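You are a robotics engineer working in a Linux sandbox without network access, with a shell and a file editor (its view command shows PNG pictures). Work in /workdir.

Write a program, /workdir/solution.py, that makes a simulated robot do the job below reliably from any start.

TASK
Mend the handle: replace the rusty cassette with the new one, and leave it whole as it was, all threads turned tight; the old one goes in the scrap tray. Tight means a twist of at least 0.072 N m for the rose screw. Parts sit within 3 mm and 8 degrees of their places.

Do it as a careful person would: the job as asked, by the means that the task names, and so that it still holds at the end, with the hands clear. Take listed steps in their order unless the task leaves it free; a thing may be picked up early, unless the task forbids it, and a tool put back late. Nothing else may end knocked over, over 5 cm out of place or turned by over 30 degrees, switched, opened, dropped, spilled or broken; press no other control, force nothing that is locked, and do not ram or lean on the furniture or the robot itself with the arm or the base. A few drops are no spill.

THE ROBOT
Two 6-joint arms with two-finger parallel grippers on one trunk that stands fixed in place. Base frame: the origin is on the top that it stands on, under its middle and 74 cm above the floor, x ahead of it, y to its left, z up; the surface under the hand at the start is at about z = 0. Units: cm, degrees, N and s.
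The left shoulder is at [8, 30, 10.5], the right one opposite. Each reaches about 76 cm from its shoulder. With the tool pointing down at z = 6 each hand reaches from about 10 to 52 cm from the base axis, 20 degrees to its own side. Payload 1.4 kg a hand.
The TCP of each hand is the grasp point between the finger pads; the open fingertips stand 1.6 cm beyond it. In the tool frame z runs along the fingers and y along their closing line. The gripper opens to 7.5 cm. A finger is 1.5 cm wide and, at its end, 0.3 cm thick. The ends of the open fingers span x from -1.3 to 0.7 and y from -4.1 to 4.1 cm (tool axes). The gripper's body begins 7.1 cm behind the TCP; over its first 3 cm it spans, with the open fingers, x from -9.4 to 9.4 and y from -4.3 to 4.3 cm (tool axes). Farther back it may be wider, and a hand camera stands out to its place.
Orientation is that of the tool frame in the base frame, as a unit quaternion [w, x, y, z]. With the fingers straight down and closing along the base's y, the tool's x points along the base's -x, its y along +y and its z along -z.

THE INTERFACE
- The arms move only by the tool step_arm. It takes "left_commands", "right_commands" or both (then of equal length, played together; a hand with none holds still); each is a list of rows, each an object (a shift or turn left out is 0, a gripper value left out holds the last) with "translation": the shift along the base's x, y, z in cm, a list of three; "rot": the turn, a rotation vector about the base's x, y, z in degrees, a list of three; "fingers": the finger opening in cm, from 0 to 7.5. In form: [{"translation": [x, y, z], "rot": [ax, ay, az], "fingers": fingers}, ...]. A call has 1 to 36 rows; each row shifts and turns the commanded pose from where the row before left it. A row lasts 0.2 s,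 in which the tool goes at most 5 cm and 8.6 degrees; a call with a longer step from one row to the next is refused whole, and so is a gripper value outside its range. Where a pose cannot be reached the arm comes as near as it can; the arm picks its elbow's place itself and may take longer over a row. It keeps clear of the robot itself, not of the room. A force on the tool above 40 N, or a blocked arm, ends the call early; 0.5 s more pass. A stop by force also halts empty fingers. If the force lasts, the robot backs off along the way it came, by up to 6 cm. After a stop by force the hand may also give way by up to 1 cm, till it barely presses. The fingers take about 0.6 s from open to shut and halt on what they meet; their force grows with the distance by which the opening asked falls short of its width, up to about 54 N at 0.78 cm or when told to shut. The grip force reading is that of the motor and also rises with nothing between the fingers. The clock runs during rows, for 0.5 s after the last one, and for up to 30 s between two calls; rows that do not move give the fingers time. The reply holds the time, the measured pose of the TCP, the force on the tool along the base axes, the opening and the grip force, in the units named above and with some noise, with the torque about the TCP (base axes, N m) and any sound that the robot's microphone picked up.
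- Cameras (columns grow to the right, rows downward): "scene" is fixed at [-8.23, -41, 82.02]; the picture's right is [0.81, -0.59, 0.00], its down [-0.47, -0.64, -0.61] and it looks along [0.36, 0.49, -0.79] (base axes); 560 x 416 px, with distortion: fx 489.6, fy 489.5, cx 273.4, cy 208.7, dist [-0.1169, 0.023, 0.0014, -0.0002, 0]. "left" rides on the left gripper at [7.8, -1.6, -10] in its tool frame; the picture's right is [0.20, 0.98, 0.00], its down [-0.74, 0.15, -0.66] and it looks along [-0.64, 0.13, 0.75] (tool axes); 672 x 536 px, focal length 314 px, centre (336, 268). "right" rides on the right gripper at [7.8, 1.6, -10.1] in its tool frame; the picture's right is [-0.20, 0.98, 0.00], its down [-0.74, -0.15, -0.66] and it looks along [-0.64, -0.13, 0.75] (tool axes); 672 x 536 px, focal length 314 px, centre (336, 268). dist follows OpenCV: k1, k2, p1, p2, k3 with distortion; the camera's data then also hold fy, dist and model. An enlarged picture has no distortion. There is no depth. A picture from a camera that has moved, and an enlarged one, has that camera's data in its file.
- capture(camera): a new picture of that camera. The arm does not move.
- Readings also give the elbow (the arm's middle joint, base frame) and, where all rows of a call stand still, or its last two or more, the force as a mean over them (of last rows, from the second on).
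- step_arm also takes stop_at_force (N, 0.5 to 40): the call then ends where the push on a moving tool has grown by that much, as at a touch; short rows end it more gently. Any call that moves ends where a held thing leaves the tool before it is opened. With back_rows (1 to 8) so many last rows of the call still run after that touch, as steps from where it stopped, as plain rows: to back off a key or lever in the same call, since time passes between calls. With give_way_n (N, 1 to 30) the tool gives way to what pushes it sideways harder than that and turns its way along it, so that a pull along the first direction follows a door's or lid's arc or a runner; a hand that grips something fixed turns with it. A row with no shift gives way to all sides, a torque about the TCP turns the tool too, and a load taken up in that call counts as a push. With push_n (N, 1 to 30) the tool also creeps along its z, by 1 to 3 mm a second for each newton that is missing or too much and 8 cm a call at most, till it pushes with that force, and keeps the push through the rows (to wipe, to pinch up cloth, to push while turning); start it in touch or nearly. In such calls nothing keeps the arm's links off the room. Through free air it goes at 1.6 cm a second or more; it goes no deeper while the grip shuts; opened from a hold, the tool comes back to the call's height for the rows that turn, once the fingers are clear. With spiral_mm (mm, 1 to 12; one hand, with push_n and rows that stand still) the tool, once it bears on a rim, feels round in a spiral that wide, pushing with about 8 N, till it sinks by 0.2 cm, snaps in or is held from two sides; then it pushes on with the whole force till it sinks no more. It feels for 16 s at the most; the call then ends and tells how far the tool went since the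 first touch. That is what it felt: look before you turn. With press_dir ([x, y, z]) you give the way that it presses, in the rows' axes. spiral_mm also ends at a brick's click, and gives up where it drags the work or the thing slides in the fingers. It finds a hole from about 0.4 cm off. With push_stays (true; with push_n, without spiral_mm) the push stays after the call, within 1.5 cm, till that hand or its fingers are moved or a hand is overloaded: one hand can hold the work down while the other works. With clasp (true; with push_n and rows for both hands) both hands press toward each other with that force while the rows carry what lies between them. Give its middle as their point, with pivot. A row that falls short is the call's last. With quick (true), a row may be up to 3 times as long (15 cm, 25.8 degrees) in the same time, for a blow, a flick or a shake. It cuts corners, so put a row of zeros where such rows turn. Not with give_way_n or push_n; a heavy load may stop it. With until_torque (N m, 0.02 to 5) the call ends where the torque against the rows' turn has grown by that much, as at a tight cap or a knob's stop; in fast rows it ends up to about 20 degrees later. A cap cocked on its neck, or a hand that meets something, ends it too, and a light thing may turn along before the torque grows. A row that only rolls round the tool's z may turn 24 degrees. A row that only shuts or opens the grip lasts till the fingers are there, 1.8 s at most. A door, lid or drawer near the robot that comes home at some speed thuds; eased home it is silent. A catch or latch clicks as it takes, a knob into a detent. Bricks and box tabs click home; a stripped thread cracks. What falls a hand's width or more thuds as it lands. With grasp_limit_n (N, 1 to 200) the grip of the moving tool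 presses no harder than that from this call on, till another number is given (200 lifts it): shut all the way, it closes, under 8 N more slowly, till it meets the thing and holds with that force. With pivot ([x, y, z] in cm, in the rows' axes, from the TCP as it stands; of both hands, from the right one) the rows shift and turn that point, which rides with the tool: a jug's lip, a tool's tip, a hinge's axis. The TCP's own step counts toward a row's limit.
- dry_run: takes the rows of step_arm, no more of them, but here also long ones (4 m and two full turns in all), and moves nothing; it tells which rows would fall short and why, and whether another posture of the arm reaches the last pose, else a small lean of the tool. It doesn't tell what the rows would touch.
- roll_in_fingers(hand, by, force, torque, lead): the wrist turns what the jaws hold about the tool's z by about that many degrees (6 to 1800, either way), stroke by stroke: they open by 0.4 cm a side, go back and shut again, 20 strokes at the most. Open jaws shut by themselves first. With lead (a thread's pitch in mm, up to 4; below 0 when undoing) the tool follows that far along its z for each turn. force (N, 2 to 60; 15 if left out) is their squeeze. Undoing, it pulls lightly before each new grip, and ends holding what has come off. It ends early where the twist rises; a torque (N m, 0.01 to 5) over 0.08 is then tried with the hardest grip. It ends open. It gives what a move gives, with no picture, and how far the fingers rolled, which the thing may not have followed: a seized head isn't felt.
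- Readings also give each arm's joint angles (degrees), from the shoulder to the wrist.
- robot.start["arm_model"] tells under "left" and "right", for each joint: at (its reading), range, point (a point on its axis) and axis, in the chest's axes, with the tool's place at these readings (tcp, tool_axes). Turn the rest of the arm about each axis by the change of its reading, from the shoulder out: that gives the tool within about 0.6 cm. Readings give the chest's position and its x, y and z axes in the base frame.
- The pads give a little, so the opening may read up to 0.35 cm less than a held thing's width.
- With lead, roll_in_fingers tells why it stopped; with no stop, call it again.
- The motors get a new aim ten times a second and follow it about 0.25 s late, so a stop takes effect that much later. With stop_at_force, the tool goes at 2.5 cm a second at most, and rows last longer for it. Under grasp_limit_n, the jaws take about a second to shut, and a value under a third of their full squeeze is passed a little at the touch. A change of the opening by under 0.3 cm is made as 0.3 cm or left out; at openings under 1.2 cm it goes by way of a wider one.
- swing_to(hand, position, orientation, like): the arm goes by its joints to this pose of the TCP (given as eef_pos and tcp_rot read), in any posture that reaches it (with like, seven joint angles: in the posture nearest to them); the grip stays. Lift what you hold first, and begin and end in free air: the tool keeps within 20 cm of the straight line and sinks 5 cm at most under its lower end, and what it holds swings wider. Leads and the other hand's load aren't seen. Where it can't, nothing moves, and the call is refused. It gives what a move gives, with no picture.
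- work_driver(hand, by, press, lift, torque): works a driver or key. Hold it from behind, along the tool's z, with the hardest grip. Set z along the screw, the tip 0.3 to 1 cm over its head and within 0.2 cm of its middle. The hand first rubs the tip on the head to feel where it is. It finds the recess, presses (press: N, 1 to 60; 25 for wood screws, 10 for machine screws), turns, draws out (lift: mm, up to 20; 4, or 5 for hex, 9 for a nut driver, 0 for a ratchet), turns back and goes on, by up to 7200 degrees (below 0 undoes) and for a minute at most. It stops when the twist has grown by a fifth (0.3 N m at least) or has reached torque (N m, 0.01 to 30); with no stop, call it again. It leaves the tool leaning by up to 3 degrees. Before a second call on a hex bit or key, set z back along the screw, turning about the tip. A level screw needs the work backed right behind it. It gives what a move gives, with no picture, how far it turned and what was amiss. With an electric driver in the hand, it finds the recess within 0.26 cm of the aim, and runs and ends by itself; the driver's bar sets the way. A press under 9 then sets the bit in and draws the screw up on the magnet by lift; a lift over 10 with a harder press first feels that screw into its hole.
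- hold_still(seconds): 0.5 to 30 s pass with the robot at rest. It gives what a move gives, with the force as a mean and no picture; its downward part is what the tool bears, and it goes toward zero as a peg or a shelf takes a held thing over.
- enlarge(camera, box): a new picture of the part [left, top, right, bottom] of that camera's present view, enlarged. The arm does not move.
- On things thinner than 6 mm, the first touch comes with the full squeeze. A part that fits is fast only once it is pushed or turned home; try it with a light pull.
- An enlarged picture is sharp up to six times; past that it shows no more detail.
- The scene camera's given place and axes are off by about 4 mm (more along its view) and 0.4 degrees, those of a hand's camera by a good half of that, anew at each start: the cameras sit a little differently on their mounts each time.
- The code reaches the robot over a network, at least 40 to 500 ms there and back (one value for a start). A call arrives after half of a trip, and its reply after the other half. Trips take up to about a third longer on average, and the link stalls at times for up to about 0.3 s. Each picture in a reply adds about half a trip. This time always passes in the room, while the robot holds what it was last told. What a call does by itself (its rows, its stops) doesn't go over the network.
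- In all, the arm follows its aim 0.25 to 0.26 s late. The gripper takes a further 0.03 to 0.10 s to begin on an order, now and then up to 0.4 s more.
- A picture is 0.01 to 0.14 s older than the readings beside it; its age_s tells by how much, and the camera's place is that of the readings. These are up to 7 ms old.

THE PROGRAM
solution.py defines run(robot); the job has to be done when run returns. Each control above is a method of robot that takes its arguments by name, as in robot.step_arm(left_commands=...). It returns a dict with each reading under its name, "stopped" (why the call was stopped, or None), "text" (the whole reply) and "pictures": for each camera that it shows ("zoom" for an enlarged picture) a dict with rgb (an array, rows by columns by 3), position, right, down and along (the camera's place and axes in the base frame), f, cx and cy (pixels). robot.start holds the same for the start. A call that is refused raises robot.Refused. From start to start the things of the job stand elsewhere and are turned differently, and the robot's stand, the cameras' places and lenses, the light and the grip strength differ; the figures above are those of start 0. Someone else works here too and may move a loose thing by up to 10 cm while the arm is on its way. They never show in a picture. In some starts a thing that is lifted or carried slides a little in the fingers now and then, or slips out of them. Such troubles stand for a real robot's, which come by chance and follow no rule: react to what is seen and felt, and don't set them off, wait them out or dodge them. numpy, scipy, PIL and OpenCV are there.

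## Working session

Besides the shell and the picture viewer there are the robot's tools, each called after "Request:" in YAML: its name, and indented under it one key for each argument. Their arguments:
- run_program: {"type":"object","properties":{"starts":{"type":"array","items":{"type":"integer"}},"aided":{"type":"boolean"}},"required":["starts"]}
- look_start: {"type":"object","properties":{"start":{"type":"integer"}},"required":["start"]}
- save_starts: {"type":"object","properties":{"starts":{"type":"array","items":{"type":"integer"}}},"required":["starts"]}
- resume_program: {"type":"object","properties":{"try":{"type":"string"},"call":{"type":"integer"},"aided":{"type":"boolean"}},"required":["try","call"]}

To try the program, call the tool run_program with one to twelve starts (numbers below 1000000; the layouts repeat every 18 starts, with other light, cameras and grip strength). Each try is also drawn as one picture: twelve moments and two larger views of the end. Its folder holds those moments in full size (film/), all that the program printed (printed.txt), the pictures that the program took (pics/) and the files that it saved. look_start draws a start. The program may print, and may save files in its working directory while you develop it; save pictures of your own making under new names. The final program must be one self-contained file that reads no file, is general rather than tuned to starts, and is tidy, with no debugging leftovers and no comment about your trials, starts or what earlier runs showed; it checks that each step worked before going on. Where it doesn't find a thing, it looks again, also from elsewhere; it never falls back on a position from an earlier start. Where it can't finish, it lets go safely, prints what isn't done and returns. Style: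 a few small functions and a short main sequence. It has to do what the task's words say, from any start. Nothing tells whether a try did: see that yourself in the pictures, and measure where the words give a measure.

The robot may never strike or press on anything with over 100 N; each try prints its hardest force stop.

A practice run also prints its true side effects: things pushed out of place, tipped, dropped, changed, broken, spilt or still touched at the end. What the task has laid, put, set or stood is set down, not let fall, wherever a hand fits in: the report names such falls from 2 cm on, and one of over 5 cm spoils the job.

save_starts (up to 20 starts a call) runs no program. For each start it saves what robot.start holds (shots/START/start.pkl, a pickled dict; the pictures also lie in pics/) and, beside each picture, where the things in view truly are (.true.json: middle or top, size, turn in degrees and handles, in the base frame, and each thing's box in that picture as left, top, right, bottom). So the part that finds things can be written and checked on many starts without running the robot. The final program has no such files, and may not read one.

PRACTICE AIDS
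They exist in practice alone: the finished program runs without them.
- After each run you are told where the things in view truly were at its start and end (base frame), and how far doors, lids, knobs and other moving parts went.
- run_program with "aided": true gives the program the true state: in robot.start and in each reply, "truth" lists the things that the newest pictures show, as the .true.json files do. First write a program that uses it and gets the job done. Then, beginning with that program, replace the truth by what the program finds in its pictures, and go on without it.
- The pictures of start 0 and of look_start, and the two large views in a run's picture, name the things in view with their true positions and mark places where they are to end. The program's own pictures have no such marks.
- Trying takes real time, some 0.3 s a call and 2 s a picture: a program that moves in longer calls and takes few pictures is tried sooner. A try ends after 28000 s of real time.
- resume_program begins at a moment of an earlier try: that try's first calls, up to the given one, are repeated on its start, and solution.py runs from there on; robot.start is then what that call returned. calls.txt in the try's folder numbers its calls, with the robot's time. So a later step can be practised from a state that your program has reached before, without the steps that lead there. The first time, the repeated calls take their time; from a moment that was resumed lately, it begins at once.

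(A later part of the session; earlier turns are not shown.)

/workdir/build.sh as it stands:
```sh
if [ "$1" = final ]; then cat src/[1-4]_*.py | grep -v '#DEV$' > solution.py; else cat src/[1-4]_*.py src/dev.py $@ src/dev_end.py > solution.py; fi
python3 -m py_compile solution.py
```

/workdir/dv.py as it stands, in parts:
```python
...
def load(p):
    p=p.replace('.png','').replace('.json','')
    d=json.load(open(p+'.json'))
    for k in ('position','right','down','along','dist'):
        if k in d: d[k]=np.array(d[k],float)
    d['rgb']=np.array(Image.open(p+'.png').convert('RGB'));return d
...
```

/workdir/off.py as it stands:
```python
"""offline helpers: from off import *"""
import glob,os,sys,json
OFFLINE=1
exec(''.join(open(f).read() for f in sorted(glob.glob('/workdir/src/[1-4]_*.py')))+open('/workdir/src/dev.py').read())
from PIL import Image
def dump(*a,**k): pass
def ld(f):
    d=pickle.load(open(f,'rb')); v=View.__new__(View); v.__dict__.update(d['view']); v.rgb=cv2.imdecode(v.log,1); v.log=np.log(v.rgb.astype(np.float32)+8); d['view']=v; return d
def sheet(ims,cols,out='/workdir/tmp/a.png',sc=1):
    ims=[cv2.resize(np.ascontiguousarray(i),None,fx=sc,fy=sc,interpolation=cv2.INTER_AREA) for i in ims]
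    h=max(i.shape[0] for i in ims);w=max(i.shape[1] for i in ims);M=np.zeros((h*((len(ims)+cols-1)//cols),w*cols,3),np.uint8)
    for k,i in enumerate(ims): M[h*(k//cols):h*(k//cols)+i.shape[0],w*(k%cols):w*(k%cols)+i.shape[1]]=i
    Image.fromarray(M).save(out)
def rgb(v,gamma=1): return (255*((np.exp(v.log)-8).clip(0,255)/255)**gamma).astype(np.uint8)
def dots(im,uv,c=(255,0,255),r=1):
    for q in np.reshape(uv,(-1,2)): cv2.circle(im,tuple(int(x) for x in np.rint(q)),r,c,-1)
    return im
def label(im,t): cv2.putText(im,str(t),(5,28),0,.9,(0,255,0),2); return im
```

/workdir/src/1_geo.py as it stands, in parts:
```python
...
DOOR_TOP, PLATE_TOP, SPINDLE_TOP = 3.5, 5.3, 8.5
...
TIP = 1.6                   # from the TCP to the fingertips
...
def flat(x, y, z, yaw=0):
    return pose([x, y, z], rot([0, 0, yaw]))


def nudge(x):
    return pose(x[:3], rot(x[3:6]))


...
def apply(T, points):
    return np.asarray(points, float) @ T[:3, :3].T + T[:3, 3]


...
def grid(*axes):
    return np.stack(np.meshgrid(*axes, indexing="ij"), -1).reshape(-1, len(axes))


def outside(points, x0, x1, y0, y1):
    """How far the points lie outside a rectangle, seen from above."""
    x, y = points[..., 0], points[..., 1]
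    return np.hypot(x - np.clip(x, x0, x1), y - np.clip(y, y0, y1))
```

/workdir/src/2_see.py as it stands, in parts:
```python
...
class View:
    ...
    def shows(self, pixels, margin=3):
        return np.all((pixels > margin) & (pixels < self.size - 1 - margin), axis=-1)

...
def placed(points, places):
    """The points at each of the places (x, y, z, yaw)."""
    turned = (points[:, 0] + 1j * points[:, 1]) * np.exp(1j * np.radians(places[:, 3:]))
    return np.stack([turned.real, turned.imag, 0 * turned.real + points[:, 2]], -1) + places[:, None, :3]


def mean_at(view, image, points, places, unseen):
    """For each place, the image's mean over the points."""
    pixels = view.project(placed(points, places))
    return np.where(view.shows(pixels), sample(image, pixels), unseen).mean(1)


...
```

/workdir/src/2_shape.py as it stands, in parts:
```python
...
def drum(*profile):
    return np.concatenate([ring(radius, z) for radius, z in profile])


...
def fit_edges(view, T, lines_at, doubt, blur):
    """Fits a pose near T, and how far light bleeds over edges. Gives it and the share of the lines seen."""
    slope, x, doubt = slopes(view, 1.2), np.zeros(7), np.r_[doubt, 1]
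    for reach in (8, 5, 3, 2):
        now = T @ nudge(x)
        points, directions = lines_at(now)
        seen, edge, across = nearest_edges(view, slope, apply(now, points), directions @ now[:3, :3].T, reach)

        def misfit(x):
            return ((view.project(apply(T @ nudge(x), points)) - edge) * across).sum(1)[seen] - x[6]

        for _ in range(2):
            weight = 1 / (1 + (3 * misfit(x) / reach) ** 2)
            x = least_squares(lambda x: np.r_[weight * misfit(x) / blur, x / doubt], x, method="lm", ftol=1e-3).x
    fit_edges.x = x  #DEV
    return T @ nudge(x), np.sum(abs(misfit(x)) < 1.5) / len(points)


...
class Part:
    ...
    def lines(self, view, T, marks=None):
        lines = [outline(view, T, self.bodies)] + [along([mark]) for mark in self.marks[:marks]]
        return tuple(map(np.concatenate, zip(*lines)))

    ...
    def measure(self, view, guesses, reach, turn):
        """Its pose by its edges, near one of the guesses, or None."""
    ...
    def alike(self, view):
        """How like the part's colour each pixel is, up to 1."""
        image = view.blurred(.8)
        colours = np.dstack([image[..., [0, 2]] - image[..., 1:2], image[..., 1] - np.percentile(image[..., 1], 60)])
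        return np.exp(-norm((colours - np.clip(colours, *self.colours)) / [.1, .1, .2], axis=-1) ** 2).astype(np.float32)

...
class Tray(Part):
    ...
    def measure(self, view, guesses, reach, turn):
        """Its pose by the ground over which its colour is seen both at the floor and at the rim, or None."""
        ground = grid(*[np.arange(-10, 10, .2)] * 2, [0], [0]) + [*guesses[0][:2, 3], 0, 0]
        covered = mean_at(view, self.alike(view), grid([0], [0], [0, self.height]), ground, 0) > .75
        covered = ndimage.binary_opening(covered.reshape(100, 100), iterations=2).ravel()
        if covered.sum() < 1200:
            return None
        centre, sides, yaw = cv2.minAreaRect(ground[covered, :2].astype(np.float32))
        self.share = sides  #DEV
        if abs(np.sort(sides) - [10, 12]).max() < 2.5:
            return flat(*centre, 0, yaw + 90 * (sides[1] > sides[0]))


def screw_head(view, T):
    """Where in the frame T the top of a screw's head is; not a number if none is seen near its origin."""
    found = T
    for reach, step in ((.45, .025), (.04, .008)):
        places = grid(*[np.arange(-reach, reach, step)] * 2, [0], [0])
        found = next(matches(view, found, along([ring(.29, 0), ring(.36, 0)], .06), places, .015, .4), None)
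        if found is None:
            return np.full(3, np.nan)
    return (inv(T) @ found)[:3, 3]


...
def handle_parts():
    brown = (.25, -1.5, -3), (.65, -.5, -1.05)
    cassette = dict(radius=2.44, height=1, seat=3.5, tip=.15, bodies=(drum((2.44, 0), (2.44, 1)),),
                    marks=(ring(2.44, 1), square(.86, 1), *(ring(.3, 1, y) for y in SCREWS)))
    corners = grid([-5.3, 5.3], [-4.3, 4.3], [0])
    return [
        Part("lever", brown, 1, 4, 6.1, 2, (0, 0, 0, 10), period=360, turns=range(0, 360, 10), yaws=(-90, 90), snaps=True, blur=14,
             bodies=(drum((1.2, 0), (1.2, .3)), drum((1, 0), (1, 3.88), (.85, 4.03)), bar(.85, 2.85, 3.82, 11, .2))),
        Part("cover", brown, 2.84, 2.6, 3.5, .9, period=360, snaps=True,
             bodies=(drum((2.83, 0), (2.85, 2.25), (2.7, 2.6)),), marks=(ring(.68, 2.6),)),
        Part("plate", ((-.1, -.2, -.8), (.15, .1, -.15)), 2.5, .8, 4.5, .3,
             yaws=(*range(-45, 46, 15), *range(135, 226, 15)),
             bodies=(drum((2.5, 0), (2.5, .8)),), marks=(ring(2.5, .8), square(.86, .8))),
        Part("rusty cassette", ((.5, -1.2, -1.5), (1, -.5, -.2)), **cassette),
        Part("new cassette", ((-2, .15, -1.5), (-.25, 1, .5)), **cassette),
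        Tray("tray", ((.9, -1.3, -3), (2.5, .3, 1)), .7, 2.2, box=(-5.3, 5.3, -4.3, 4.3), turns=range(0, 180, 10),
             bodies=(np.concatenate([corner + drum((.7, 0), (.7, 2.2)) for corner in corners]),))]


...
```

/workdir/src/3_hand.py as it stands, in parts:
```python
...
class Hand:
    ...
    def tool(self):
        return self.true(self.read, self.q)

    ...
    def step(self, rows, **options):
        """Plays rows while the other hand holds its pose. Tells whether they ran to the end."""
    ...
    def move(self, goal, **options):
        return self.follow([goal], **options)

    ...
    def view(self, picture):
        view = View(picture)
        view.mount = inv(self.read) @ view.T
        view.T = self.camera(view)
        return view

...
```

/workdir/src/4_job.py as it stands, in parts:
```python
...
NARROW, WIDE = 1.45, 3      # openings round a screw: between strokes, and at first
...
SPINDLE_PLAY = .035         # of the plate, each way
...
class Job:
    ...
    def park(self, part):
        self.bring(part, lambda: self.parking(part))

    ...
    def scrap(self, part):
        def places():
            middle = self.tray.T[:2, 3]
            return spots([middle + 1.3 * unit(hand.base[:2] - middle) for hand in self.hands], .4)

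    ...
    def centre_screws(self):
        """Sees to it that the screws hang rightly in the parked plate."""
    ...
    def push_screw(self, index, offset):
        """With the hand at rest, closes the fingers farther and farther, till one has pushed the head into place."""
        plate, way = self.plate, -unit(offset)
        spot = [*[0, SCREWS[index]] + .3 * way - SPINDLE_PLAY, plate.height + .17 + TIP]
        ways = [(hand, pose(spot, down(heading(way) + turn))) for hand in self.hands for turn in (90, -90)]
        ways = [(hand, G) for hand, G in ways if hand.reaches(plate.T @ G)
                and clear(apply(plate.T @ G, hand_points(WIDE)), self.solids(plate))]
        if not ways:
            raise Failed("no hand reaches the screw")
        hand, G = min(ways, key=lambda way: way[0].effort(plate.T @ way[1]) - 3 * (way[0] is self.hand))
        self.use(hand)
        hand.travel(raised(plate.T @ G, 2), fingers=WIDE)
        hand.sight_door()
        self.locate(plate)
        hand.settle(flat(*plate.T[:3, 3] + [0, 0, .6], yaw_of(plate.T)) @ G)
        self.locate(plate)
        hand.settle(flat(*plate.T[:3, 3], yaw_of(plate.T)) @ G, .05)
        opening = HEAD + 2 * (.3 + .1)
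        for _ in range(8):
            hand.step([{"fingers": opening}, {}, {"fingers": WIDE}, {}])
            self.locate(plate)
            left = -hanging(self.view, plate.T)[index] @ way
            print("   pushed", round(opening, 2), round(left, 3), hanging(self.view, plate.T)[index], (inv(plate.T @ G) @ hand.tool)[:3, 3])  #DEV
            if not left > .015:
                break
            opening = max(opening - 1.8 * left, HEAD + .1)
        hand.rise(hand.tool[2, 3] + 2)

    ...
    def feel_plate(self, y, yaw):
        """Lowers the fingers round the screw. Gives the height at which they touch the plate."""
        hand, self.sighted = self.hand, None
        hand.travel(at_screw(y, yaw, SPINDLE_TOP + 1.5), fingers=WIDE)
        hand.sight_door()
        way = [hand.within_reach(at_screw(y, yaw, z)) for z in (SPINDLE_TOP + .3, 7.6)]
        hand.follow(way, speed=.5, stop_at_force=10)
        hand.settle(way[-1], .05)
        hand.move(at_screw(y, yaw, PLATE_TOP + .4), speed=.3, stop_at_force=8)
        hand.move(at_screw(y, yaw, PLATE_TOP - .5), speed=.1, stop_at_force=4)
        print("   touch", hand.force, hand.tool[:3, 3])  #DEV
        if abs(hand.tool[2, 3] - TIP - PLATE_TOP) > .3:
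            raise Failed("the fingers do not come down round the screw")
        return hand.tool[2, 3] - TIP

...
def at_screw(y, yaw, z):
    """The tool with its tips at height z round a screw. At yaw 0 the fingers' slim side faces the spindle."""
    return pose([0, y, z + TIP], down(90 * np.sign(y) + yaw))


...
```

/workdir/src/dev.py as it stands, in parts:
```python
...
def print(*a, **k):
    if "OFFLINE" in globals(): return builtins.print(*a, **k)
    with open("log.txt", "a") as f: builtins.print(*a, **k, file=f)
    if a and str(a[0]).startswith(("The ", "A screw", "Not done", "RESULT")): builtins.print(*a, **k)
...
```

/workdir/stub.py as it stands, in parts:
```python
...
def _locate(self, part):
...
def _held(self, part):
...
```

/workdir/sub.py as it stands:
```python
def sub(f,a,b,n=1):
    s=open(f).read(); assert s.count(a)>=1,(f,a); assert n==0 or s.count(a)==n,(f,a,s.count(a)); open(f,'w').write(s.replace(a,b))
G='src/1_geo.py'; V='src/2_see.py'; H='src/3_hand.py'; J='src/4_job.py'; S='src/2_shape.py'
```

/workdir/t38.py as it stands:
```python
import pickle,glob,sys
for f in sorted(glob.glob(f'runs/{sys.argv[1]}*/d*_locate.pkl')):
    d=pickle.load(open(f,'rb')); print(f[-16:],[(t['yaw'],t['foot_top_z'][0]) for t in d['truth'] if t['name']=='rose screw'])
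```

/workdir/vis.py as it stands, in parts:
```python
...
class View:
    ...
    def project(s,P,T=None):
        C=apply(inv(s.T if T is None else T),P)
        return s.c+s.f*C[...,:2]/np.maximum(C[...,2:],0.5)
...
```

```bash
cd /workdir; grep -v "door\|turn 4\|turn 3\|lowered" runs/092*/log.txt | cut -c1-170
```

```text
=== STEP 11 mount_plate after call 332 t 667.3
   see plate [-6.35 14.5   3.64] -45 -> [ 0.06 -0.05 -0.12] [-0.4 -0.   0.3] 0.95 | err [ 0.  -0.1  0. ] 0 
   hang [0.29 0.1 ] [0.26 0.12] [0.53 6.08]
   see plate [-6.29 14.45  3.53] -45 -> [-0.02  0.01  0.  ] [ 0.2 -0.4 -0. ] 0.87 | err [-0. -0.  0.] 0 
   see plate [-6.31 14.46  3.53] -45 -> [-0.15 -0.12  0.05] [ 0.  -0.1 -0.2] 0.71 | err [-0.2 -0.2  0.1] 0 
   see plate [-6.46 14.34  3.58] -45 -> [ 0.03  0.01 -0.06] [ 0.   0.  -0.3] 0.67 | err [-0.1 -0.1  0. ] -0 
   pushed 1.67 -0.133 [-0.12 -0.07] [ 0.02 -0.03 -0.  ]
   see plate [-6.43 14.35  3.52] -45 -> [ 0.16  0.09 -0.02] [-0.2  0.4  0.3] 0.93 | err [ 0.  -0.1  0. ] 0 
   hang [-0.1  -0.06] [0.26 0.12] [-5.7   3.89]
   see plate [-6.27 14.44  3.5 ] -45 -> [0.01 0.03 0.02] [ 0.1 -0.2 -0.4] 0.91 | err [ 0. -0.  0.] -0 
   see plate [-6.26 14.47  3.53] -45 -> [-0.04 -0.03  0.04] [-0.2 -0.   0. ] 0.85 | err [ 0.  -0.1  0.1] -0 
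   see plate [-6.29 14.43  3.56] -45 -> [ 0.   -0.01 -0.02] [-0.1  0.   0.3] 0.85 | err [ 0.  -0.1  0. ] 0 
   pushed 1.67 -0.116 [-0.1  -0.07] [-0.01 -0.07  0.  ]
   see plate [-6.29 14.42  3.54] -45 -> [ 0.04  0.03 -0.06] [0.1 0.2 0.3] 0.95 | err [ 0. -0. -0.] 0 
   hang [-0.09 -0.06] [-0.07 -0.03] [-0.27  1.85]
   see plate [-6.25 14.45  3.48] -45 -> [-0.03 -0.01  0.04] [ 0.1 -0.1 -0.7] 0.85 | err [ 0.  -0.1  0. ] -0 
   see plate [-6.28 14.44  3.52] -45 -> [-0.07 -0.11  0.04] [ 0.  -0.1 -0.1] 0.81 | err [-0.1 -0.2  0.1] -0 
   see plate [-6.36 14.34  3.55] -45 -> [-0.   -0.04  0.01] [ 0.1 -0.  -0. ] 0.8 | err [-0.2 -0.2  0.1] -1 
   pushed 1.67 0.134 [-0.11 -0.08] [ 0.06 -0.09  0.09]
   see plate [-6.36 14.3   3.56] -46 -> [ 0.03  0.   -0.  ] [ 0.  -0.1 -0. ] 0.82 | err [-0.1 -0.2  0.1] -1 
   pushed 1.43 0.14 [-0.11 -0.08] [ 0.06 -0.11  0.04]
   see plate [-6.33 14.3   3.56] -46 -> [ 0.  0. -0.] [-0.  0. -0.] 0.8 | err [-0.1 -0.2  0.1] -1 
   pushed 1.18 -0.021 [0.02 0.01] [ 0.07 -0.12  0.04]
   see plate [-6.33 14.3   3.56] -46 -> [ 0.15  0.12 -0.08] [-0.2  0.3  0.5] 0.94 | err [ 0.  -0.1 -0. ] -0 
   hang [0.03 0.01] [-0.06 -0.04] [1.34 1.11]
   see plate [-6.18 14.42  3.48] -45 -> [-0.03  0.02  0.05] [ 0.  -0.2 -0.7] 0.91 | err [-0.  -0.1  0. ] -1 
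   see plate [-6.21 14.44  3.53] -46 -> [-0.05 -0.08  0.03] [-0.1 -0.2  0.1] 0.86 | err [-0.1 -0.1  0.1] -1 
   see plate [-6.26 14.35  3.56] -46 -> [0.01 0.   0.01] [0.  0.  0.2] 0.83 | err [-0.  -0.1  0.1] -0 
   pushed 1.67 0.072 [-0.05 -0.06] [-0.02 -0.07  0.11]
   see plate [-6.25 14.35  3.57] -45 -> [ 0.01 -0.    0.  ] [ 0. -0. -0.] 0.84 | err [-0.  -0.1  0.1] -0 
   pushed 1.54 0.084 [-0.06 -0.06] [-0.02 -0.08  0.11]
   see plate [-6.24 14.35  3.57] -45 -> [ 0.    0.01 -0.  ] [-0.   0.1  0.1] 0.82 | err [-0.  -0.1  0.1] -0 
   pushed 1.39 0.086 [-0.07 -0.06] [-0.02 -0.07  0.11]
   see plate [-6.23 14.36  3.57] -45 -> [-0. -0. -0.] [-0.  -0.  -0.1] 0.84 | err [-0.  -0.1  0.1] -0 
   pushed 1.23 0.031 [-0.02 -0.03] [-0.02 -0.07  0.11]
   see plate [-6.23 14.36  3.57] -45 -> [ 0. -0. -0.] [-0. -0.  0.] 0.86 | err [-0.  -0.1  0.1] -0 
   pushed 1.18 -0.015 [0.02 0.  ] [-0.02 -0.07  0.11]
   see plate [-6.23 14.36  3.56] -45 -> [ 0.1   0.09 -0.09] [0.  0.3 0.4] 0.96 | err [ 0.1 -0.  -0. ] -0 
   hang [0.04 0.02] [0.03 0.01] [0.14 0.66]
PLAN plate left yaw -90 lean 14 782.6 call 424
   see plate [-6.14 14.45  3.47] -45 -> [-0.   -0.06 -0.  ] [ 0.1 -0.2 -0.2] 0.95 | err [ 0.1 -0.1 -0. ] -0 
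   gripped 4.84 [ 0.   -0.07 -0.01] [-0.02  0.06  0.05]
   lifted 4.84 [-0.2  0.4 -1.3] [0.13 0.01 0.03]
   to [0.  0.  4.5] 0 yaw -45 797.4 call 434
   see plate [-0.13  0.16  9.24] -0 -> [-0.   -0.02  0.02] [-0.1  0.  -0.1] 0.8 | err [-0.  -0.1 -0. ] -0 
   see plate [0.11 0.04 7.36] 0 -> [-0.03 -0.01  0.01] [-0.1 -0.2 -0. ] 0.73 | err [ 0.1  0.  -0. ] 0 
   own [-0.03 -0.04] [-0.02 -0.06] yaw -0.1 amiss 0.36
   see plate [0.22 0.13 6.28] -0 -> [-0.01 -0.05 -0.02] [-0.1  0.1 -0. ] 0.71 | err [ 0.2  0.1 -0. ] -0 
   own [-0.02 -0.03] [-0.01 -0.06] yaw -0.3 amiss 0.56
   see plate [0.21 0.06 5.52] -0 -> [0.03 0.03 0.01] [ 0.  0. -0.] 0.65 | err [0.2 0.1 0. ] -0 
drop           [([0.0, 0.0, 4.0], 0, 3.5, 91.0), ([0.0, 0.0, 6.0], 0, 5.5, -90.0), ([0.0, 1.8, 5.3], 0, 3.8, 4.0), ([0.0, -1.8, 5.3], 0, 3.9, -111.0)] [-0.3 -3.4  0. ]
   see plate [0.  0.  4.5] 0 -> [ 0.13  0.08 -0.11] [ 0.2  0.1 -0. ] 0.78 | err [ 0.1  0.1 -0.1] -0 
HEADS 6.2 [array([ 0.02, -0.04,  0.  ]), array([ 0.  , -0.02,  0.  ])]
truly          [([0.0, 0.0, 4.0], 0, 3.5, 91.0), ([0.0, 0.0, 4.9], 0, 4.5, -90.0), ([0.0, 1.8, 4.7], 0, 3.3, 4.0), ([0.0, -1.8, 4.7], 0, 3.3, -111.0)] [0.4 0.5 0.7]
=== STEP 12 tries after call 469 t 851.2
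Traceback (most recent call last):
  File "solution.py", line 1552, in run
    try: _run(robot); print("RESULT ended", TRUTH["t"])
         ~~~~^^^^^^^
  File "solution.py", line 1468, in run
    step(*things)
    ~~~~^^^^^^^^^
  File "solution.py", line 1531, in g
    if RESUME and count[0] > RESUME[-1]: raise SystemError
                                         ^^^^^^^^^^^^^^^^^
SystemError

RESULT CRASH SystemError() 851.2
```

```bash
cd /workdir && python3 - <<'E'
from sub import *
sub(J,'''hand.step([{"fingers": opening}, {}, {"fingers": WIDE}, {}])''','''hand.step([{"fingers": opening + more} for more in (1.05, .7, .35, 0)] + [{}, {"fingers": WIDE}, {}])''')
import pickle
for t in pickle.load(open('runs/091_start248/start.pkl','rb'))['truth']:
    if 'cover' in t['name'] or 'cass' in t['name']: print(t)
E
grep -n "cover" runs/091_start248/log.txt | cut -c1-170; grep -n "STEP 9" -A24 runs/091_start238/log.txt | cut -c1-200
```

```text
{'name': 'new cassette', 'centre': [28.7, -20.9, 0.5], 'size': [4.8, 4.9, 1.0], 'yaw': 159.0, 'tilt': 0, 'foot_top_z': [0.0, 1.0]}
{'name': 'rose cover', 'centre': [33.0, -7.5, 4.8], 'size': [5.7, 5.4, 2.6], 'yaw': -90.0, 'tilt': 0, 'foot_top_z': [3.5, 6.1]}
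31:PLAN cover right yaw 45 lean 0 90.1 call 56
33:   see cover [0.  0.  3.5] 0 -> [-0.01 -0.04 -0.05] [-0.2  0.5 -0. ] 0.83 | err [-0.  -0.  -0.1] 0 
40:   see cover [-4.04  7.11  7.05] 1 -> [-0.16 -0.15 -0.02] [-0.2  0.   0. ] 0.92 | err [ 0. -0.  0.] 4 
43:   see cover [-4.   7.   3.5] 0 -> [-0.09 -0.09 -0.  ] [ 0.1  0.5 -0. ] 0.85 | err [-0.1  0.  -0. ] 4 
355:PLAN cover right yaw 45 lean 0 1271.0 call 682
357:   see cover [-4.09  6.91  3.5 ] -0 -> None 0.85 | err None [([34.6, 0.5, 4.8], -95.0, 0)]
358:The cover: it is not where it was.
360:   see cover [-4.09  6.91  3.5 ] -0 -> None 0.85 | err None [([34.6, 0.5, 4.8], -95.0, 0)]
361:   see cover [0.  0.  3.5] 0 -> None 0.85 | err None [([34.6, 0.5, 4.8], -95.0, 0)]
362:   see cover [1.25 7.6  3.5 ] -0 -> [ 0.33  0.35 -0.07] [-0.2  0.5 -0. ] 0.97 | err [-0.  -0.  -0.1] 5 
363:PLAN cover right yaw 0 lean 0 1282.1 call 695
365:   see cover [1.58 7.95 3.43] 0 -> [-0.01  0.    0.03] [ 0.3 -0.1 -0. ] 0.95 | err [-0. -0. -0.] 5 
371:   see cover [0.01 0.16 9.4 ] -0 -> [-0.08  0.06 -0.03] [0.4 0.2 0. ] 0.92 | err [ 0.  0. -0.] 6 
376:   see cover [0.  0.  3.5] 0 -> [ 0.04 -0.09 -0.05] [ 0.1  0.6 -0. ] 0.89 | err [ 0.  -0.1 -0. ] 6 
140:=== STEP 9 bring after call 280 t 531.5
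141-PLAN rusty cassette left yaw -120 lean 0 531.5 call 280
142-   door left 2 of 2 0.2 [ 0.03 -0.   -0.02] [-0.01 -0.02  0.03]
143-   see rusty cassette [0.  0.  3.5] 0 -> [-0.01 -0.01  0.09] [ 0.2 -0.1  0. ] 0.87 | err [-0.  -0.   0.1] 0 
144-   lowered [-0.5  1.1  0.2] [-0.05  0.07  0.11] [-0.1  -0.09  0.04]
145-   gripped 4.74 [-0.32  0.02  1.12] [-0.04  0.04 -0.01]
146-   lifted 4.74 [-1.   1.5 -0.8] [-0.03  0.18  0.1 ]
147-   to [ 7.13 23.82  0.4 ] 90 yaw -30 544.5 call 290
148-   door left 2 of 2 2.3 [ 0.13  0.11 -0.05] [-0.09 -0.12  0.15]
149-   see tray [ 8.36 23.41  0.  ] 70 -> [-0.92  0.25  0.  ] [ 0.   0.  -0.5] [11.78  7.5 ] | err [-0.9  0.3  0. ] 0 
150-   see rusty cassette [ 7.37 23.88  3.94] 90 -> [ 0.05 -0.05 -0.  ] [-0.2 -0.  -0.1] 0.84 | err [ 0.1 -0.2 -0.1] -0 
151-   stop: stopped in row 3 (left hand): the force on the tool changed by as much as was as [ 6.2  24.13  3.92]
152-   lowered [ 0.1 -0.3 -0.4] [0.04 0.03 1.76] [-0.14 -0.2   0.23]
153-   stop: stopped in row 3 (left hand): the force on the tool changed by as much as was as [ 6.17 24.18  3.78]
154-   lowered [-0.4  0.2  0.3] [0.01 0.07 1.63] [-0.14 -0.21  0.23]
155-   stop: stopped in row 6 (left hand): the force on the tool changed by as much as was as [ 6.18 24.14  2.88]
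156-   lowered [0.8 0.  1.5] [0.02 0.03 0.73] [-0.14 -0.2   0.21]
157-   see rusty cassette [ 6.21 24.06  0.4 ] 90 -> None 0.84 | err None [([34.1, 21.8, 1.8], 2.0, 22)]
158-The rusty cassette: it is not where it was.
159-   door left 2 of 2 1.0 [-0.02 -0.07  0.01] [-0.11  0.04 -0.09]
160-   see rusty cassette [ 6.21 24.06  0.4 ] 90 -> None 0.84 | err None [([34.1, 21.8, 1.8], 2.0, 22)]
161-   see rusty cassette [ 6.5  24.05  0.  ] 90 -> None 0.84 | err None [([34.1, 21.8, 1.8], 2.0, 22)]
162-   see rusty cassette [-3.3   7.95  3.5 ] 90 -> None 0.84 | err None [([34.1, 21.8, 1.8], 2.0, 22)]
163-   see rusty cassette [ 8.6 -3.6  0. ] 90 -> None 0.84 | err None [([34.1, 21.8, 1.8], 2.0, 22)]
164-   door left 2 of 2 0.5 [ 0.02  0.02 -0.  ] [ 0.01 -0.05  0.06]
```

```bash
cd /workdir && python3 - <<'E'
from sub import *
a=open(S).read(); i=a.index('''        """Its pose by the ground over which its colour'''); j=a.index('def screw_head(view, T):')
a=a[:i]+'''        """The pose nearest to the guess that takes in the ground under its colour, some of which may be hidden, or None."""
        ground = grid(*[np.arange(-12, 12, .2)] * 2, [0], [0]) + [*guesses[0][:2, 3], 0, 0]
        covered = mean_at(view, self.alike(view), grid([0], [0], [0, self.height]), ground, 0) > .75
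        covered = ndimage.binary_opening(covered.reshape(120, 120), iterations=2).ravel()
        if covered.sum() < 900:
            return None
        points = apply(inv(guesses[0]), ground[covered, :3][::7])
        places = grid(*[np.arange(-3, 3.1, .2)] * 2, [0], range(-10, 11, 2))
        within = (outside(placed(points, places), -5.9, 5.9, -4.9, 4.9) == 0).mean(1)
        best = np.argmax(within - norm(places * [.01, .01, 0, .002], axis=1))
        self.share = within[best], covered.sum()  #DEV
        return guesses[0] @ inv(flat(*places[best])) if within[best] > .93 else None


'''+a[j:]
open(S,'w').write(a)
E
cat > t39.py <<'E'
from off import *
tray=handle_parts()[-1]
for dd in sorted(glob.glob('runs/091_*')+glob.glob('runs/060_*')+glob.glob('runs/085_*')):
    out=[]
    for f in sorted(glob.glob(dd+'/d*_locate.pkl')):
        d=pickle.load(open(f,'rb'))
        if d['part']!='tray' or d['true'] is None: continue
        d=ld(f); T=tray.measure(d['view'],[d['T']],1,10)
        e=lambda T: None if T is None else (T-d['true'])[:2,3].round(1).tolist()
        out.append(f"{e(d['T'])}>{e(T)}({e(d['found'])})")
    print(dd[5:],' '.join(out[:4]).replace(', ',','))
E
OMP_NUM_THREADS=1 python3 t39.py | cut -c1-200; grep -h -A5 "PLAN cover" runs/0[69][01]_*/log.txt | grep "PLAN\|gripped" | awk '/PLAN/{y=$5;l=$7} /gripped/{print (y+720)%36, $2}' | sort -n | uniq -c | head -30
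```

```text
060_start224 [-1.2,-0.2]>[-0.9,0.2]([-0.8,0.2]) [-0.8,0.2]>[-0.9,-0.0](None) [-0.8,0.2]>[-0.9,-0.0](None) [-0.4,-1.0]>[-0.8,-0.4](None)
060_start225 [-0.4,-0.0]>[-0.0,-0.2]([0.1,-0.1]) [0.1,-0.1]>[-0.0,-0.3]([-0.1,-0.4])
060_start226 [-0.2,-0.5]>[-0.4,0.1]([-0.4,0.2]) [-0.4,0.2]>[-0.5,0.1]([-0.8,0.1])
060_start227 [-0.6,-0.1]>[-0.6,-0.1]([-0.5,0.0]) [-0.5,0.0]>[-0.5,-0.2]([-0.5,-0.2])
060_start228 [-0.4,-0.3]>[0.2,0.1]([0.2,0.2]) [0.2,0.2]>[-0.0,-0.0]([-0.1,0.1])
060_start229 [-0.4,-0.1]>[0.0,-0.2]([0.1,-0.1]) [0.1,-0.1]>[0.3,0.4]([0.3,0.5])
060_start230 [-0.3,0.3]>[-0.3,0.3]([-0.2,0.5]) [-0.2,0.5]>[-0.4,0.4]([-0.4,0.2])
060_start231 [-1.3,0.9]>[-0.8,0.3]([-0.6,0.3]) [-0.6,0.3]>[-0.4,-0.0]([-0.4,-0.2])
060_start232 [-0.6,-0.0]>[0.0,0.1]([0.1,0.0]) [0.1,0.0]>[-0.2,-0.3]([-0.7,-0.1])
060_start233 [-0.6,0.1]>[-0.1,-0.3]([-0.0,-0.2]) [-0.0,-0.2]>[-0.2,-0.3]([-0.4,-0.3])
060_start234 [0.2,-0.0]>[0.0,-0.0]([-0.1,-0.1]) [-0.1,-0.1]>[-0.1,-0.1]([-0.2,-0.1])
060_start235 [1.0,-5.2]>[1.1,-1.6]([0.3,-0.7]) [0.3,-0.7]>[-0.2,-0.2]([-0.5,-0.3]) [-0.5,-0.3]>[-0.5,-0.1](None) [-0.5,-0.3]>[-0.5,-0.1](None)
085_start236 [-0.6,0.1]>[0.2,0.4]([0.1,0.4])
085_start237 [-2.0,-1.8]>[-1.7,0.2]([-0.7,0.1]) [-0.7,0.1]>[0.1,0.2]([0.1,0.5]) [0.1,0.5]>[-0.4,-0.1]([-0.9,0.1]) [-0.9,0.1]>[-0.9,0.1](None)
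091_start238 [-0.1,-0.2]>[-0.0,-0.0]([0.1,0.0]) [0.1,0.0]>[0.1,0.0]([-0.9,0.3])
091_start239 [-0.8,0.2]>[-0.6,0.1]([-0.5,0.2]) [-0.5,0.2]>[-0.5,-0.0]([-0.5,-0.1])
091_start240 [-0.2,0.2]>[0.0,0.0]([-0.0,0.0]) [-0.0,0.0]>[-0.2,0.0]([-0.3,-0.1])
091_start241 [-0.6,-0.0]>[-0.4,-0.1]([-0.2,-0.1]) [-0.2,-0.1]>[-0.3,-0.3]([-0.1,-0.2])
091_start242 [-0.6,0.5]>[-0.6,0.1]([-0.8,0.1]) [-0.8,0.1]>[-0.8,-0.1](None) [-0.8,0.1]>[-0.8,-0.1](None) [-1.4,-1.1]>[-1.2,-0.5](None)
091_start243 [-0.3,-0.0]>[0.1,-0.2]([0.1,-0.1]) [0.1,-0.1]>[-0.0,-0.3]([-0.1,-0.2])
091_start244 [0.0,-1.4]>[-0.0,-0.3]([0.0,-0.1]) [0.0,-0.1]>[-0.5,0.2]([-0.7,0.2])
091_start245 [-0.9,-0.2]>[-0.5,-0.0]([-0.4,0.0]) [-0.4,0.0]>[-0.4,0.0]([-0.6,0.0])
091_start246 [-0.6,-0.9]>[-0.2,-0.3]([0.0,0.0]) [0.0,0.0]>[-0.2,0.0]([-0.1,0.1])
091_start247 [0.2,-0.7]>[-0.0,-0.1]([0.1,-0.2]) [0.1,-0.2]>[0.4,0.3]([0.3,0.4])
091_start248 [-0.2,-0.5]>[-0.6,0.4]([-0.4,0.4]) [-0.4,0.4]>[-0.6,0.4]([-0.6,0.3])
091_start249 [-0.5,-0.1]>[-0.8,0.4]([-0.6,0.5]) [-0.6,0.5]>[-0.5,0.1](None) [-0.6,0.5]>[-0.5,0.1](None) [-0.5,-0.1]>[-0.5,-0.1](None)
      1 0 5.57
      2 3 5.59
      1 3 5.6
      1 6 5.58
      2 9 5.38
      1 9 5.4
      1 9 5.46
      1 9 5.5
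      5 9 5.51
      4 9 5.52
      1 9 5.54
      1 9 5.58
      1 15 5.38
      1 15 5.39
      1 15 5.4
      1 21 5.38
      1 21 5.39
      1 24 5.35
      2 24 5.43
      1 24 5.44
      1 24 5.45
      1 24 5.46
      1 24 5.51
      1 24 5.6
      1 27 5.34
      1 27 5.38
      2 27 5.54
      1 27 5.59
      2 30 5.56
```

```bash
cd /workdir && python3 - <<'E'
from sub import *
sub(S,'''    corners = grid([-5.3, 5.3], [-4.3, 4.3], [0])
''','')
sub(S,'''bodies=(np.concatenate([corner + drum((.7, 0), (.7, 2.2)) for corner in corners]),))]''','''bodies=(grid([-9, 9], [-8, 8], [0, 2.2]),))]''')
sub(S,'''2.84, 2.6, 3.5, .9, period=360, snaps=True,''','''2.84, 2.6, 3.5, .9, period=360, yaws=tuple(range(18, 360, 36)), snaps=True,''')
sub(J,'middle + 1.3 * unit','middle + .8 * unit')
E
grep -B6 -A3 "do not come down" runs/091_start238/log.txt | cut -c1-200 | sed 's/.*|//' ; grep -h -B3 -A3 "force on the tool.*40\|over 40\|above 40" runs/091_start239/log.txt runs/091_start241/log.txt | cut -c1-200; grep -B5 -A22 "lever: the right" runs/091_start246/log.txt | cut -c1-170
```

```text
     [-0.06  0.05  0.09] 5.82 [-1.3  1.1  4.5] 0.0 0.75 248.7
 back [-0.01  0.12 -0.11] [ 1.   1.2 -0.1]=== STEP 7 tries after call 136 t 253.0
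SCREW -1.8 left -80.0 0.0 258.9 call 137
   door left 3 of 3 0.4 [ 0.03  0.03 -0.09] [ 0.01  0.05 -0.03]
   stop: stopped in row 6 (left hand): the force on the tool changed by as much as was as [-0.07 -1.72  7.2 ]
   touch [-0.1 -0.1 -0.2] [-0.07 -1.72  7.2 ]
A screw: the fingers do not come down round the screw.
SCREW -1.8 left -80.0 0.0 275.5 call 146
   door left 3 of 3 4.2 [ 0.08  0.03 -0.03] [ 0.06 -0.05  0.04]
   stop: stopped in row 5 (left hand): the force on the tool changed by as much as was as [ 0.   -1.72  7.18]
   touch [0.2 0.2 1.6] [0.01 1.78 7.09]
  | back [ 0.11 -0.02 -0.05] [0.5 0.8 0. ]   door right 4 of 4 2.8 [ 0.08 -0.08  0.06] [ 0.04 -0.08 -0.1 ]
     [-0.04  0.1   0.14] 5.49 [0.  2.5 5.8] -0.02 0.73 136.7
   stop: stopped in row 1 (right hand): the force on the tool passed its limit at 40 N (t [0.1  2.12 7.29]
  | back [ 0.1   0.32 -0.91] [-0.8 -0.5  1.1]   door right 4 of 4 2.0 [0.05 0.03 0.04] [ 0.14 -0.22 -0.09]
     [-0.01 -0.06  0.23] 5.51 [-2.3  2.8  7. ] -0.06 0.73 155.4
  | back [-0.09 -0.09 -0.09] [-1.6  1.3 -1. ]     [-0.04 -0.06  0.16] 5.54 [-3.4  2.7  1.4] -0.11 0.73 162.6
--
  | back [-0.04  0.07 -0.17] [0.3 1.3 0.9]     [ 0.07 -0.06 -0.04] 5.76 [0.6 0.  1.9] 0.03 0.7 931.3
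  | back [ 0.01  0.05 -0.17] [-0.1  2.4  0.9]     [ 0.04 -0.06 -0.07] 5.73 [1.  1.5 2.7] 0.0 0.74 937.7
  | back [ 0.04  0.07 -0.23] [-0.5  1.7  0.8]     [ 0.01 -0.07  0.08] 5.69 [0.1 0.2 0.8] 0.01 0.78 945.4
  | back [0.02 0.04 0.01] [0.2 3.5 1.8]   stop: stopped in row 4 (right hand): the force on the tool passed its limit at 40 N (t [0.13 1.78 7.6 ]
     [ 0.13 -0.02  0.35] 5.65 [-1.  -0.1 -1.2] -0.02 0.18 950.2
  | back [-0.02 -0.05 -0.15] [-1.5 -0.6 -0.4]   door right 3 of 3 1.1 [-0.02  0.02 -0.04] [-0.08  0.03  0.07]
     [0.04 0.01 0.04] 5.65 [0.4 0.2 1.6] 0.03 0.74 957.9
   pressed [ 3.8  2.  26.9] [-0.2   0.   -0.38] 5.51
   see cover [0.  0.  3.5] 0 -> [-0.03  0.01 -0.02] [-0.2  0.4 -0. ] 0.86 | err [-0.  0. -0.] -4 
=== STEP 19 bring after call 874 t 1313.1
PLAN lever right yaw 88 lean 0 1313.1 call 874
   stop: , approached as far as the arm can: row 12 (row 12: the arm would meet the robot's body; short by 0.5 cm and 1.0 degrees) [-5.71 -8.   10.  ]
The lever: the right hand was stopped on its way.
   door right 3 of 3 0.9 [-0.03  0.04  0.02] [0.16 0.07 0.07]
   see lever [-5.65 -7.89  0.8 ] -2 -> [ 0.09 -0.07 -0.01] [-0.1 -0.1 -0.1] 0.57 | err [ 0.1 -0.  -0. ] 0 
PLAN lever right yaw -92 lean 0 1325.6 call 883
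   door right 3 of 3 1.5 [ 0.05 -0.    0.06] [ 0.04 -0.2  -0.1 ]
   see lever [-5.56 -7.96  0.8 ] -2 -> [-0.09 -0.03  0.  ] [ 0.1 -0.  -1. ] 0.48 | err [ 0.  -0.1  0. ] -1 
   lowered [ 0.3  0.1 -0.5] [-0.11  0.2   0.04] [-0.17  0.14  0.16]
   gripped 2.02 [ 0.15 -0.83 -0.11] [-0.02 -0.06  0.02]
   lifted 2.02 [-0.6 -0.3 -2.1] [-0.16 -0.04  0.04]
   to [0.  0.  6.1] 0 yaw -90 1342.7 call 894
   door right 3 of 3 1.4 [-0.02  0.01 -0.03] [-0.06  0.02  0.06]
   see lever [-0.14 -0.28  9.44] 0 -> [-0.01 -0.    0.  ] [ 0.  -0.3  0.3] 0.64 | err [ 0.1 -0.1  0. ] 1 
   stop: stopped in row 9 (right hand): the force on the tool changed by as much as was a [ 0.05 -0.09  9.75]
   lowered [-0.6  0.5  0.3] [ 0.03 -0.1   0.05] [-0.07  0.16 -0.4 ]
   HEARD snap at 1355.1
   pressed [-0.2 -7.9 27.9] [-0.28 -0.09 -0.48] 2.02
   see lever [0.  0.  6.1] 0 -> [-0.03 -0.07 -0.01] [-0.1 -0.  -0.4] 0.66 | err [-0. -0. -0.] -0 
RESULT ended 1365.0
```

```bash
cd /workdir && grep -h "see lever" runs/0[69][01]_*/log.txt runs/085*/log.txt | python3 -c "
import sys,re,collections
d=collections.defaultdict(list)
for l in sys.stdin:
    z=float(re.search(r'\[(.*?)\]',l)[1].split()[2]); s=float(re.search(r'([\d.]+) \| err',l)[1]) if '-> None' not in l else 0
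    d['park' if z<1.5 else 'held low' if z<5.5 else 'mounted' if z<7 else 'held high'].append(s)
for k,v in d.items(): v.sort(); print(k,len(v),v[:10],v[len(v)//2])
"; for p in cover plate "new cassette" "rusty cassette"; do grep -h "see $p" runs/091*/log.txt | grep -v "> None" | sed 's/ | err.*//' | awk '{print $NF}' | sort -n | head -8 | tr '\n' ' '; echo $p; done; cat > t40.py <<'E'
from off import *
ims=[]
for f in sorted(glob.glob('runs/091_start246/d*_locate.pkl'))[-3:]+sorted(glob.glob('runs/091_start246/d*_held.pkl'))[-1:]:
    d=ld(f); v=d['view']; p=handle_parts()[0]; im=rgb(v,.7)
    if d['part']=='lever': dots(im,v.project(apply(d['found'],p.lines(v,d['found'])[0])))
    ims.append(im)
sheet(ims,2,sc=.7)
E
OMP_NUM_THREADS=1 python3 t40.py
```

```text
mounted 42 [0.66, 0.69, 0.83, 0.86, 0.86, 0.86, 0.89, 0.89, 0.89, 0.91] 0.93
held low 27 [0.48, 0.51, 0.57, 0.63, 0.67, 0.68, 0.73, 0.74, 0.75, 0.76] 0.78
park 45 [0.48, 0.57, 0.65, 0.66, 0.67, 0.76, 0.85, 0.86, 0.9, 0.9] 0.94
held high 27 [0.56, 0.58, 0.59, 0.64, 0.65, 0.69, 0.69, 0.7, 0.7, 0.7] 0.71
0.78 0.82 0.82 0.83 0.83 0.83 0.84 0.84 cover
0.56 0.58 0.64 0.65 0.65 0.65 0.65 0.66 plate
0.66 0.74 0.77 0.81 0.83 0.83 0.83 0.83 new cassette
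0.82 0.82 0.83 0.83 0.84 0.84 0.86 0.86 rusty cassette
```

View /workdir/tmp/a.png

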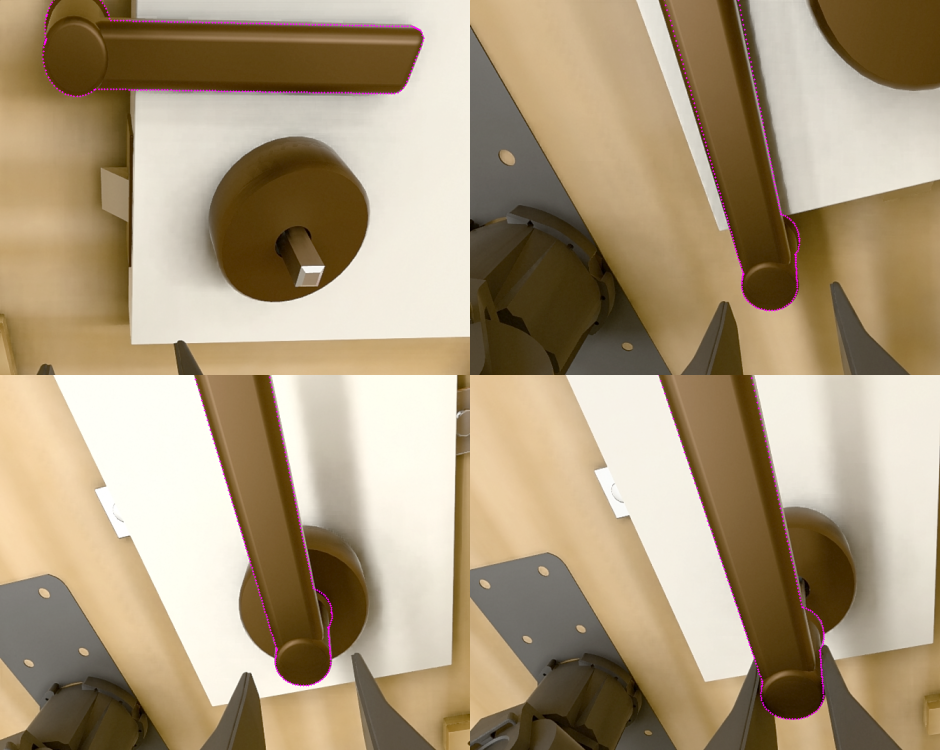

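```bash
cd /workdir && python3 - <<'E'
from sub import *
sub(S,'''    return T @ nudge(x), np.sum(abs(misfit(x)) < 1.5) / len(points)''','''    shown = view.shows(view.project(apply(now, points))).mean()
    return T @ nudge(x), np.sum(abs(misfit(x)) < 1.5) / len(points) / max(shown, .7)''')
sub(J,'''        hand.move(at_screw(y, yaw, PLATE_TOP - .5), speed=.1, stop_at_force=4)
        print("   touch", hand.force, hand.tool[:3, 3])  #DEV
''','''        for force in (4, 4, 6):
            hand.move(at_screw(y, yaw, PLATE_TOP - .5), speed=.1, stop_at_force=force)
            print("   touch", hand.force, hand.tool[:3, 3])  #DEV
            if hand.tool[2, 3] - TIP < PLATE_TOP + .17:
                break
''')
E
grep -h touch runs/091*/log.txt | sed 's/.*\[//;s/\]//' | awk '{print $3}' | sort -n | uniq -c | tr '\n' ' '
cat > x10.py <<'E'
_m = Job.mount_plate
_h = hanging
def mount_plate(job):
    global hanging
    rng = np.random.default_rng(int(job.robot.start["left_eef_pos"][0] * 1000 + job.origin[1] * 77) % 1000)
    fake = rng.uniform(-1, 1, (2, 2)) * [.2, .07] - SPINDLE_PLAY
    print("FAKE", *fake)
    hanging = lambda view, T: _h(view, T) + fake
    try: job.centre_screws()
    except Failed as e: print("The fake", e)
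    hanging = _h
    print("REAL")
    _m(job)
    job.park(job.plate); _m(job)
Job.mount_plate = mount_plate
E
sh build.sh x10.py
```

```text
      1 6.93       1 6.95       2 6.96       3 6.97       3 6.98       2 6.99       1 7.       3 7.01       5 7.02       2 7.03       3 7.04       1 7.05       2 7.06       3 7.07       1 7.09       2 7.1       3 7.11       2 7.12       1 7.13       1 7.18       1 7.2 
```

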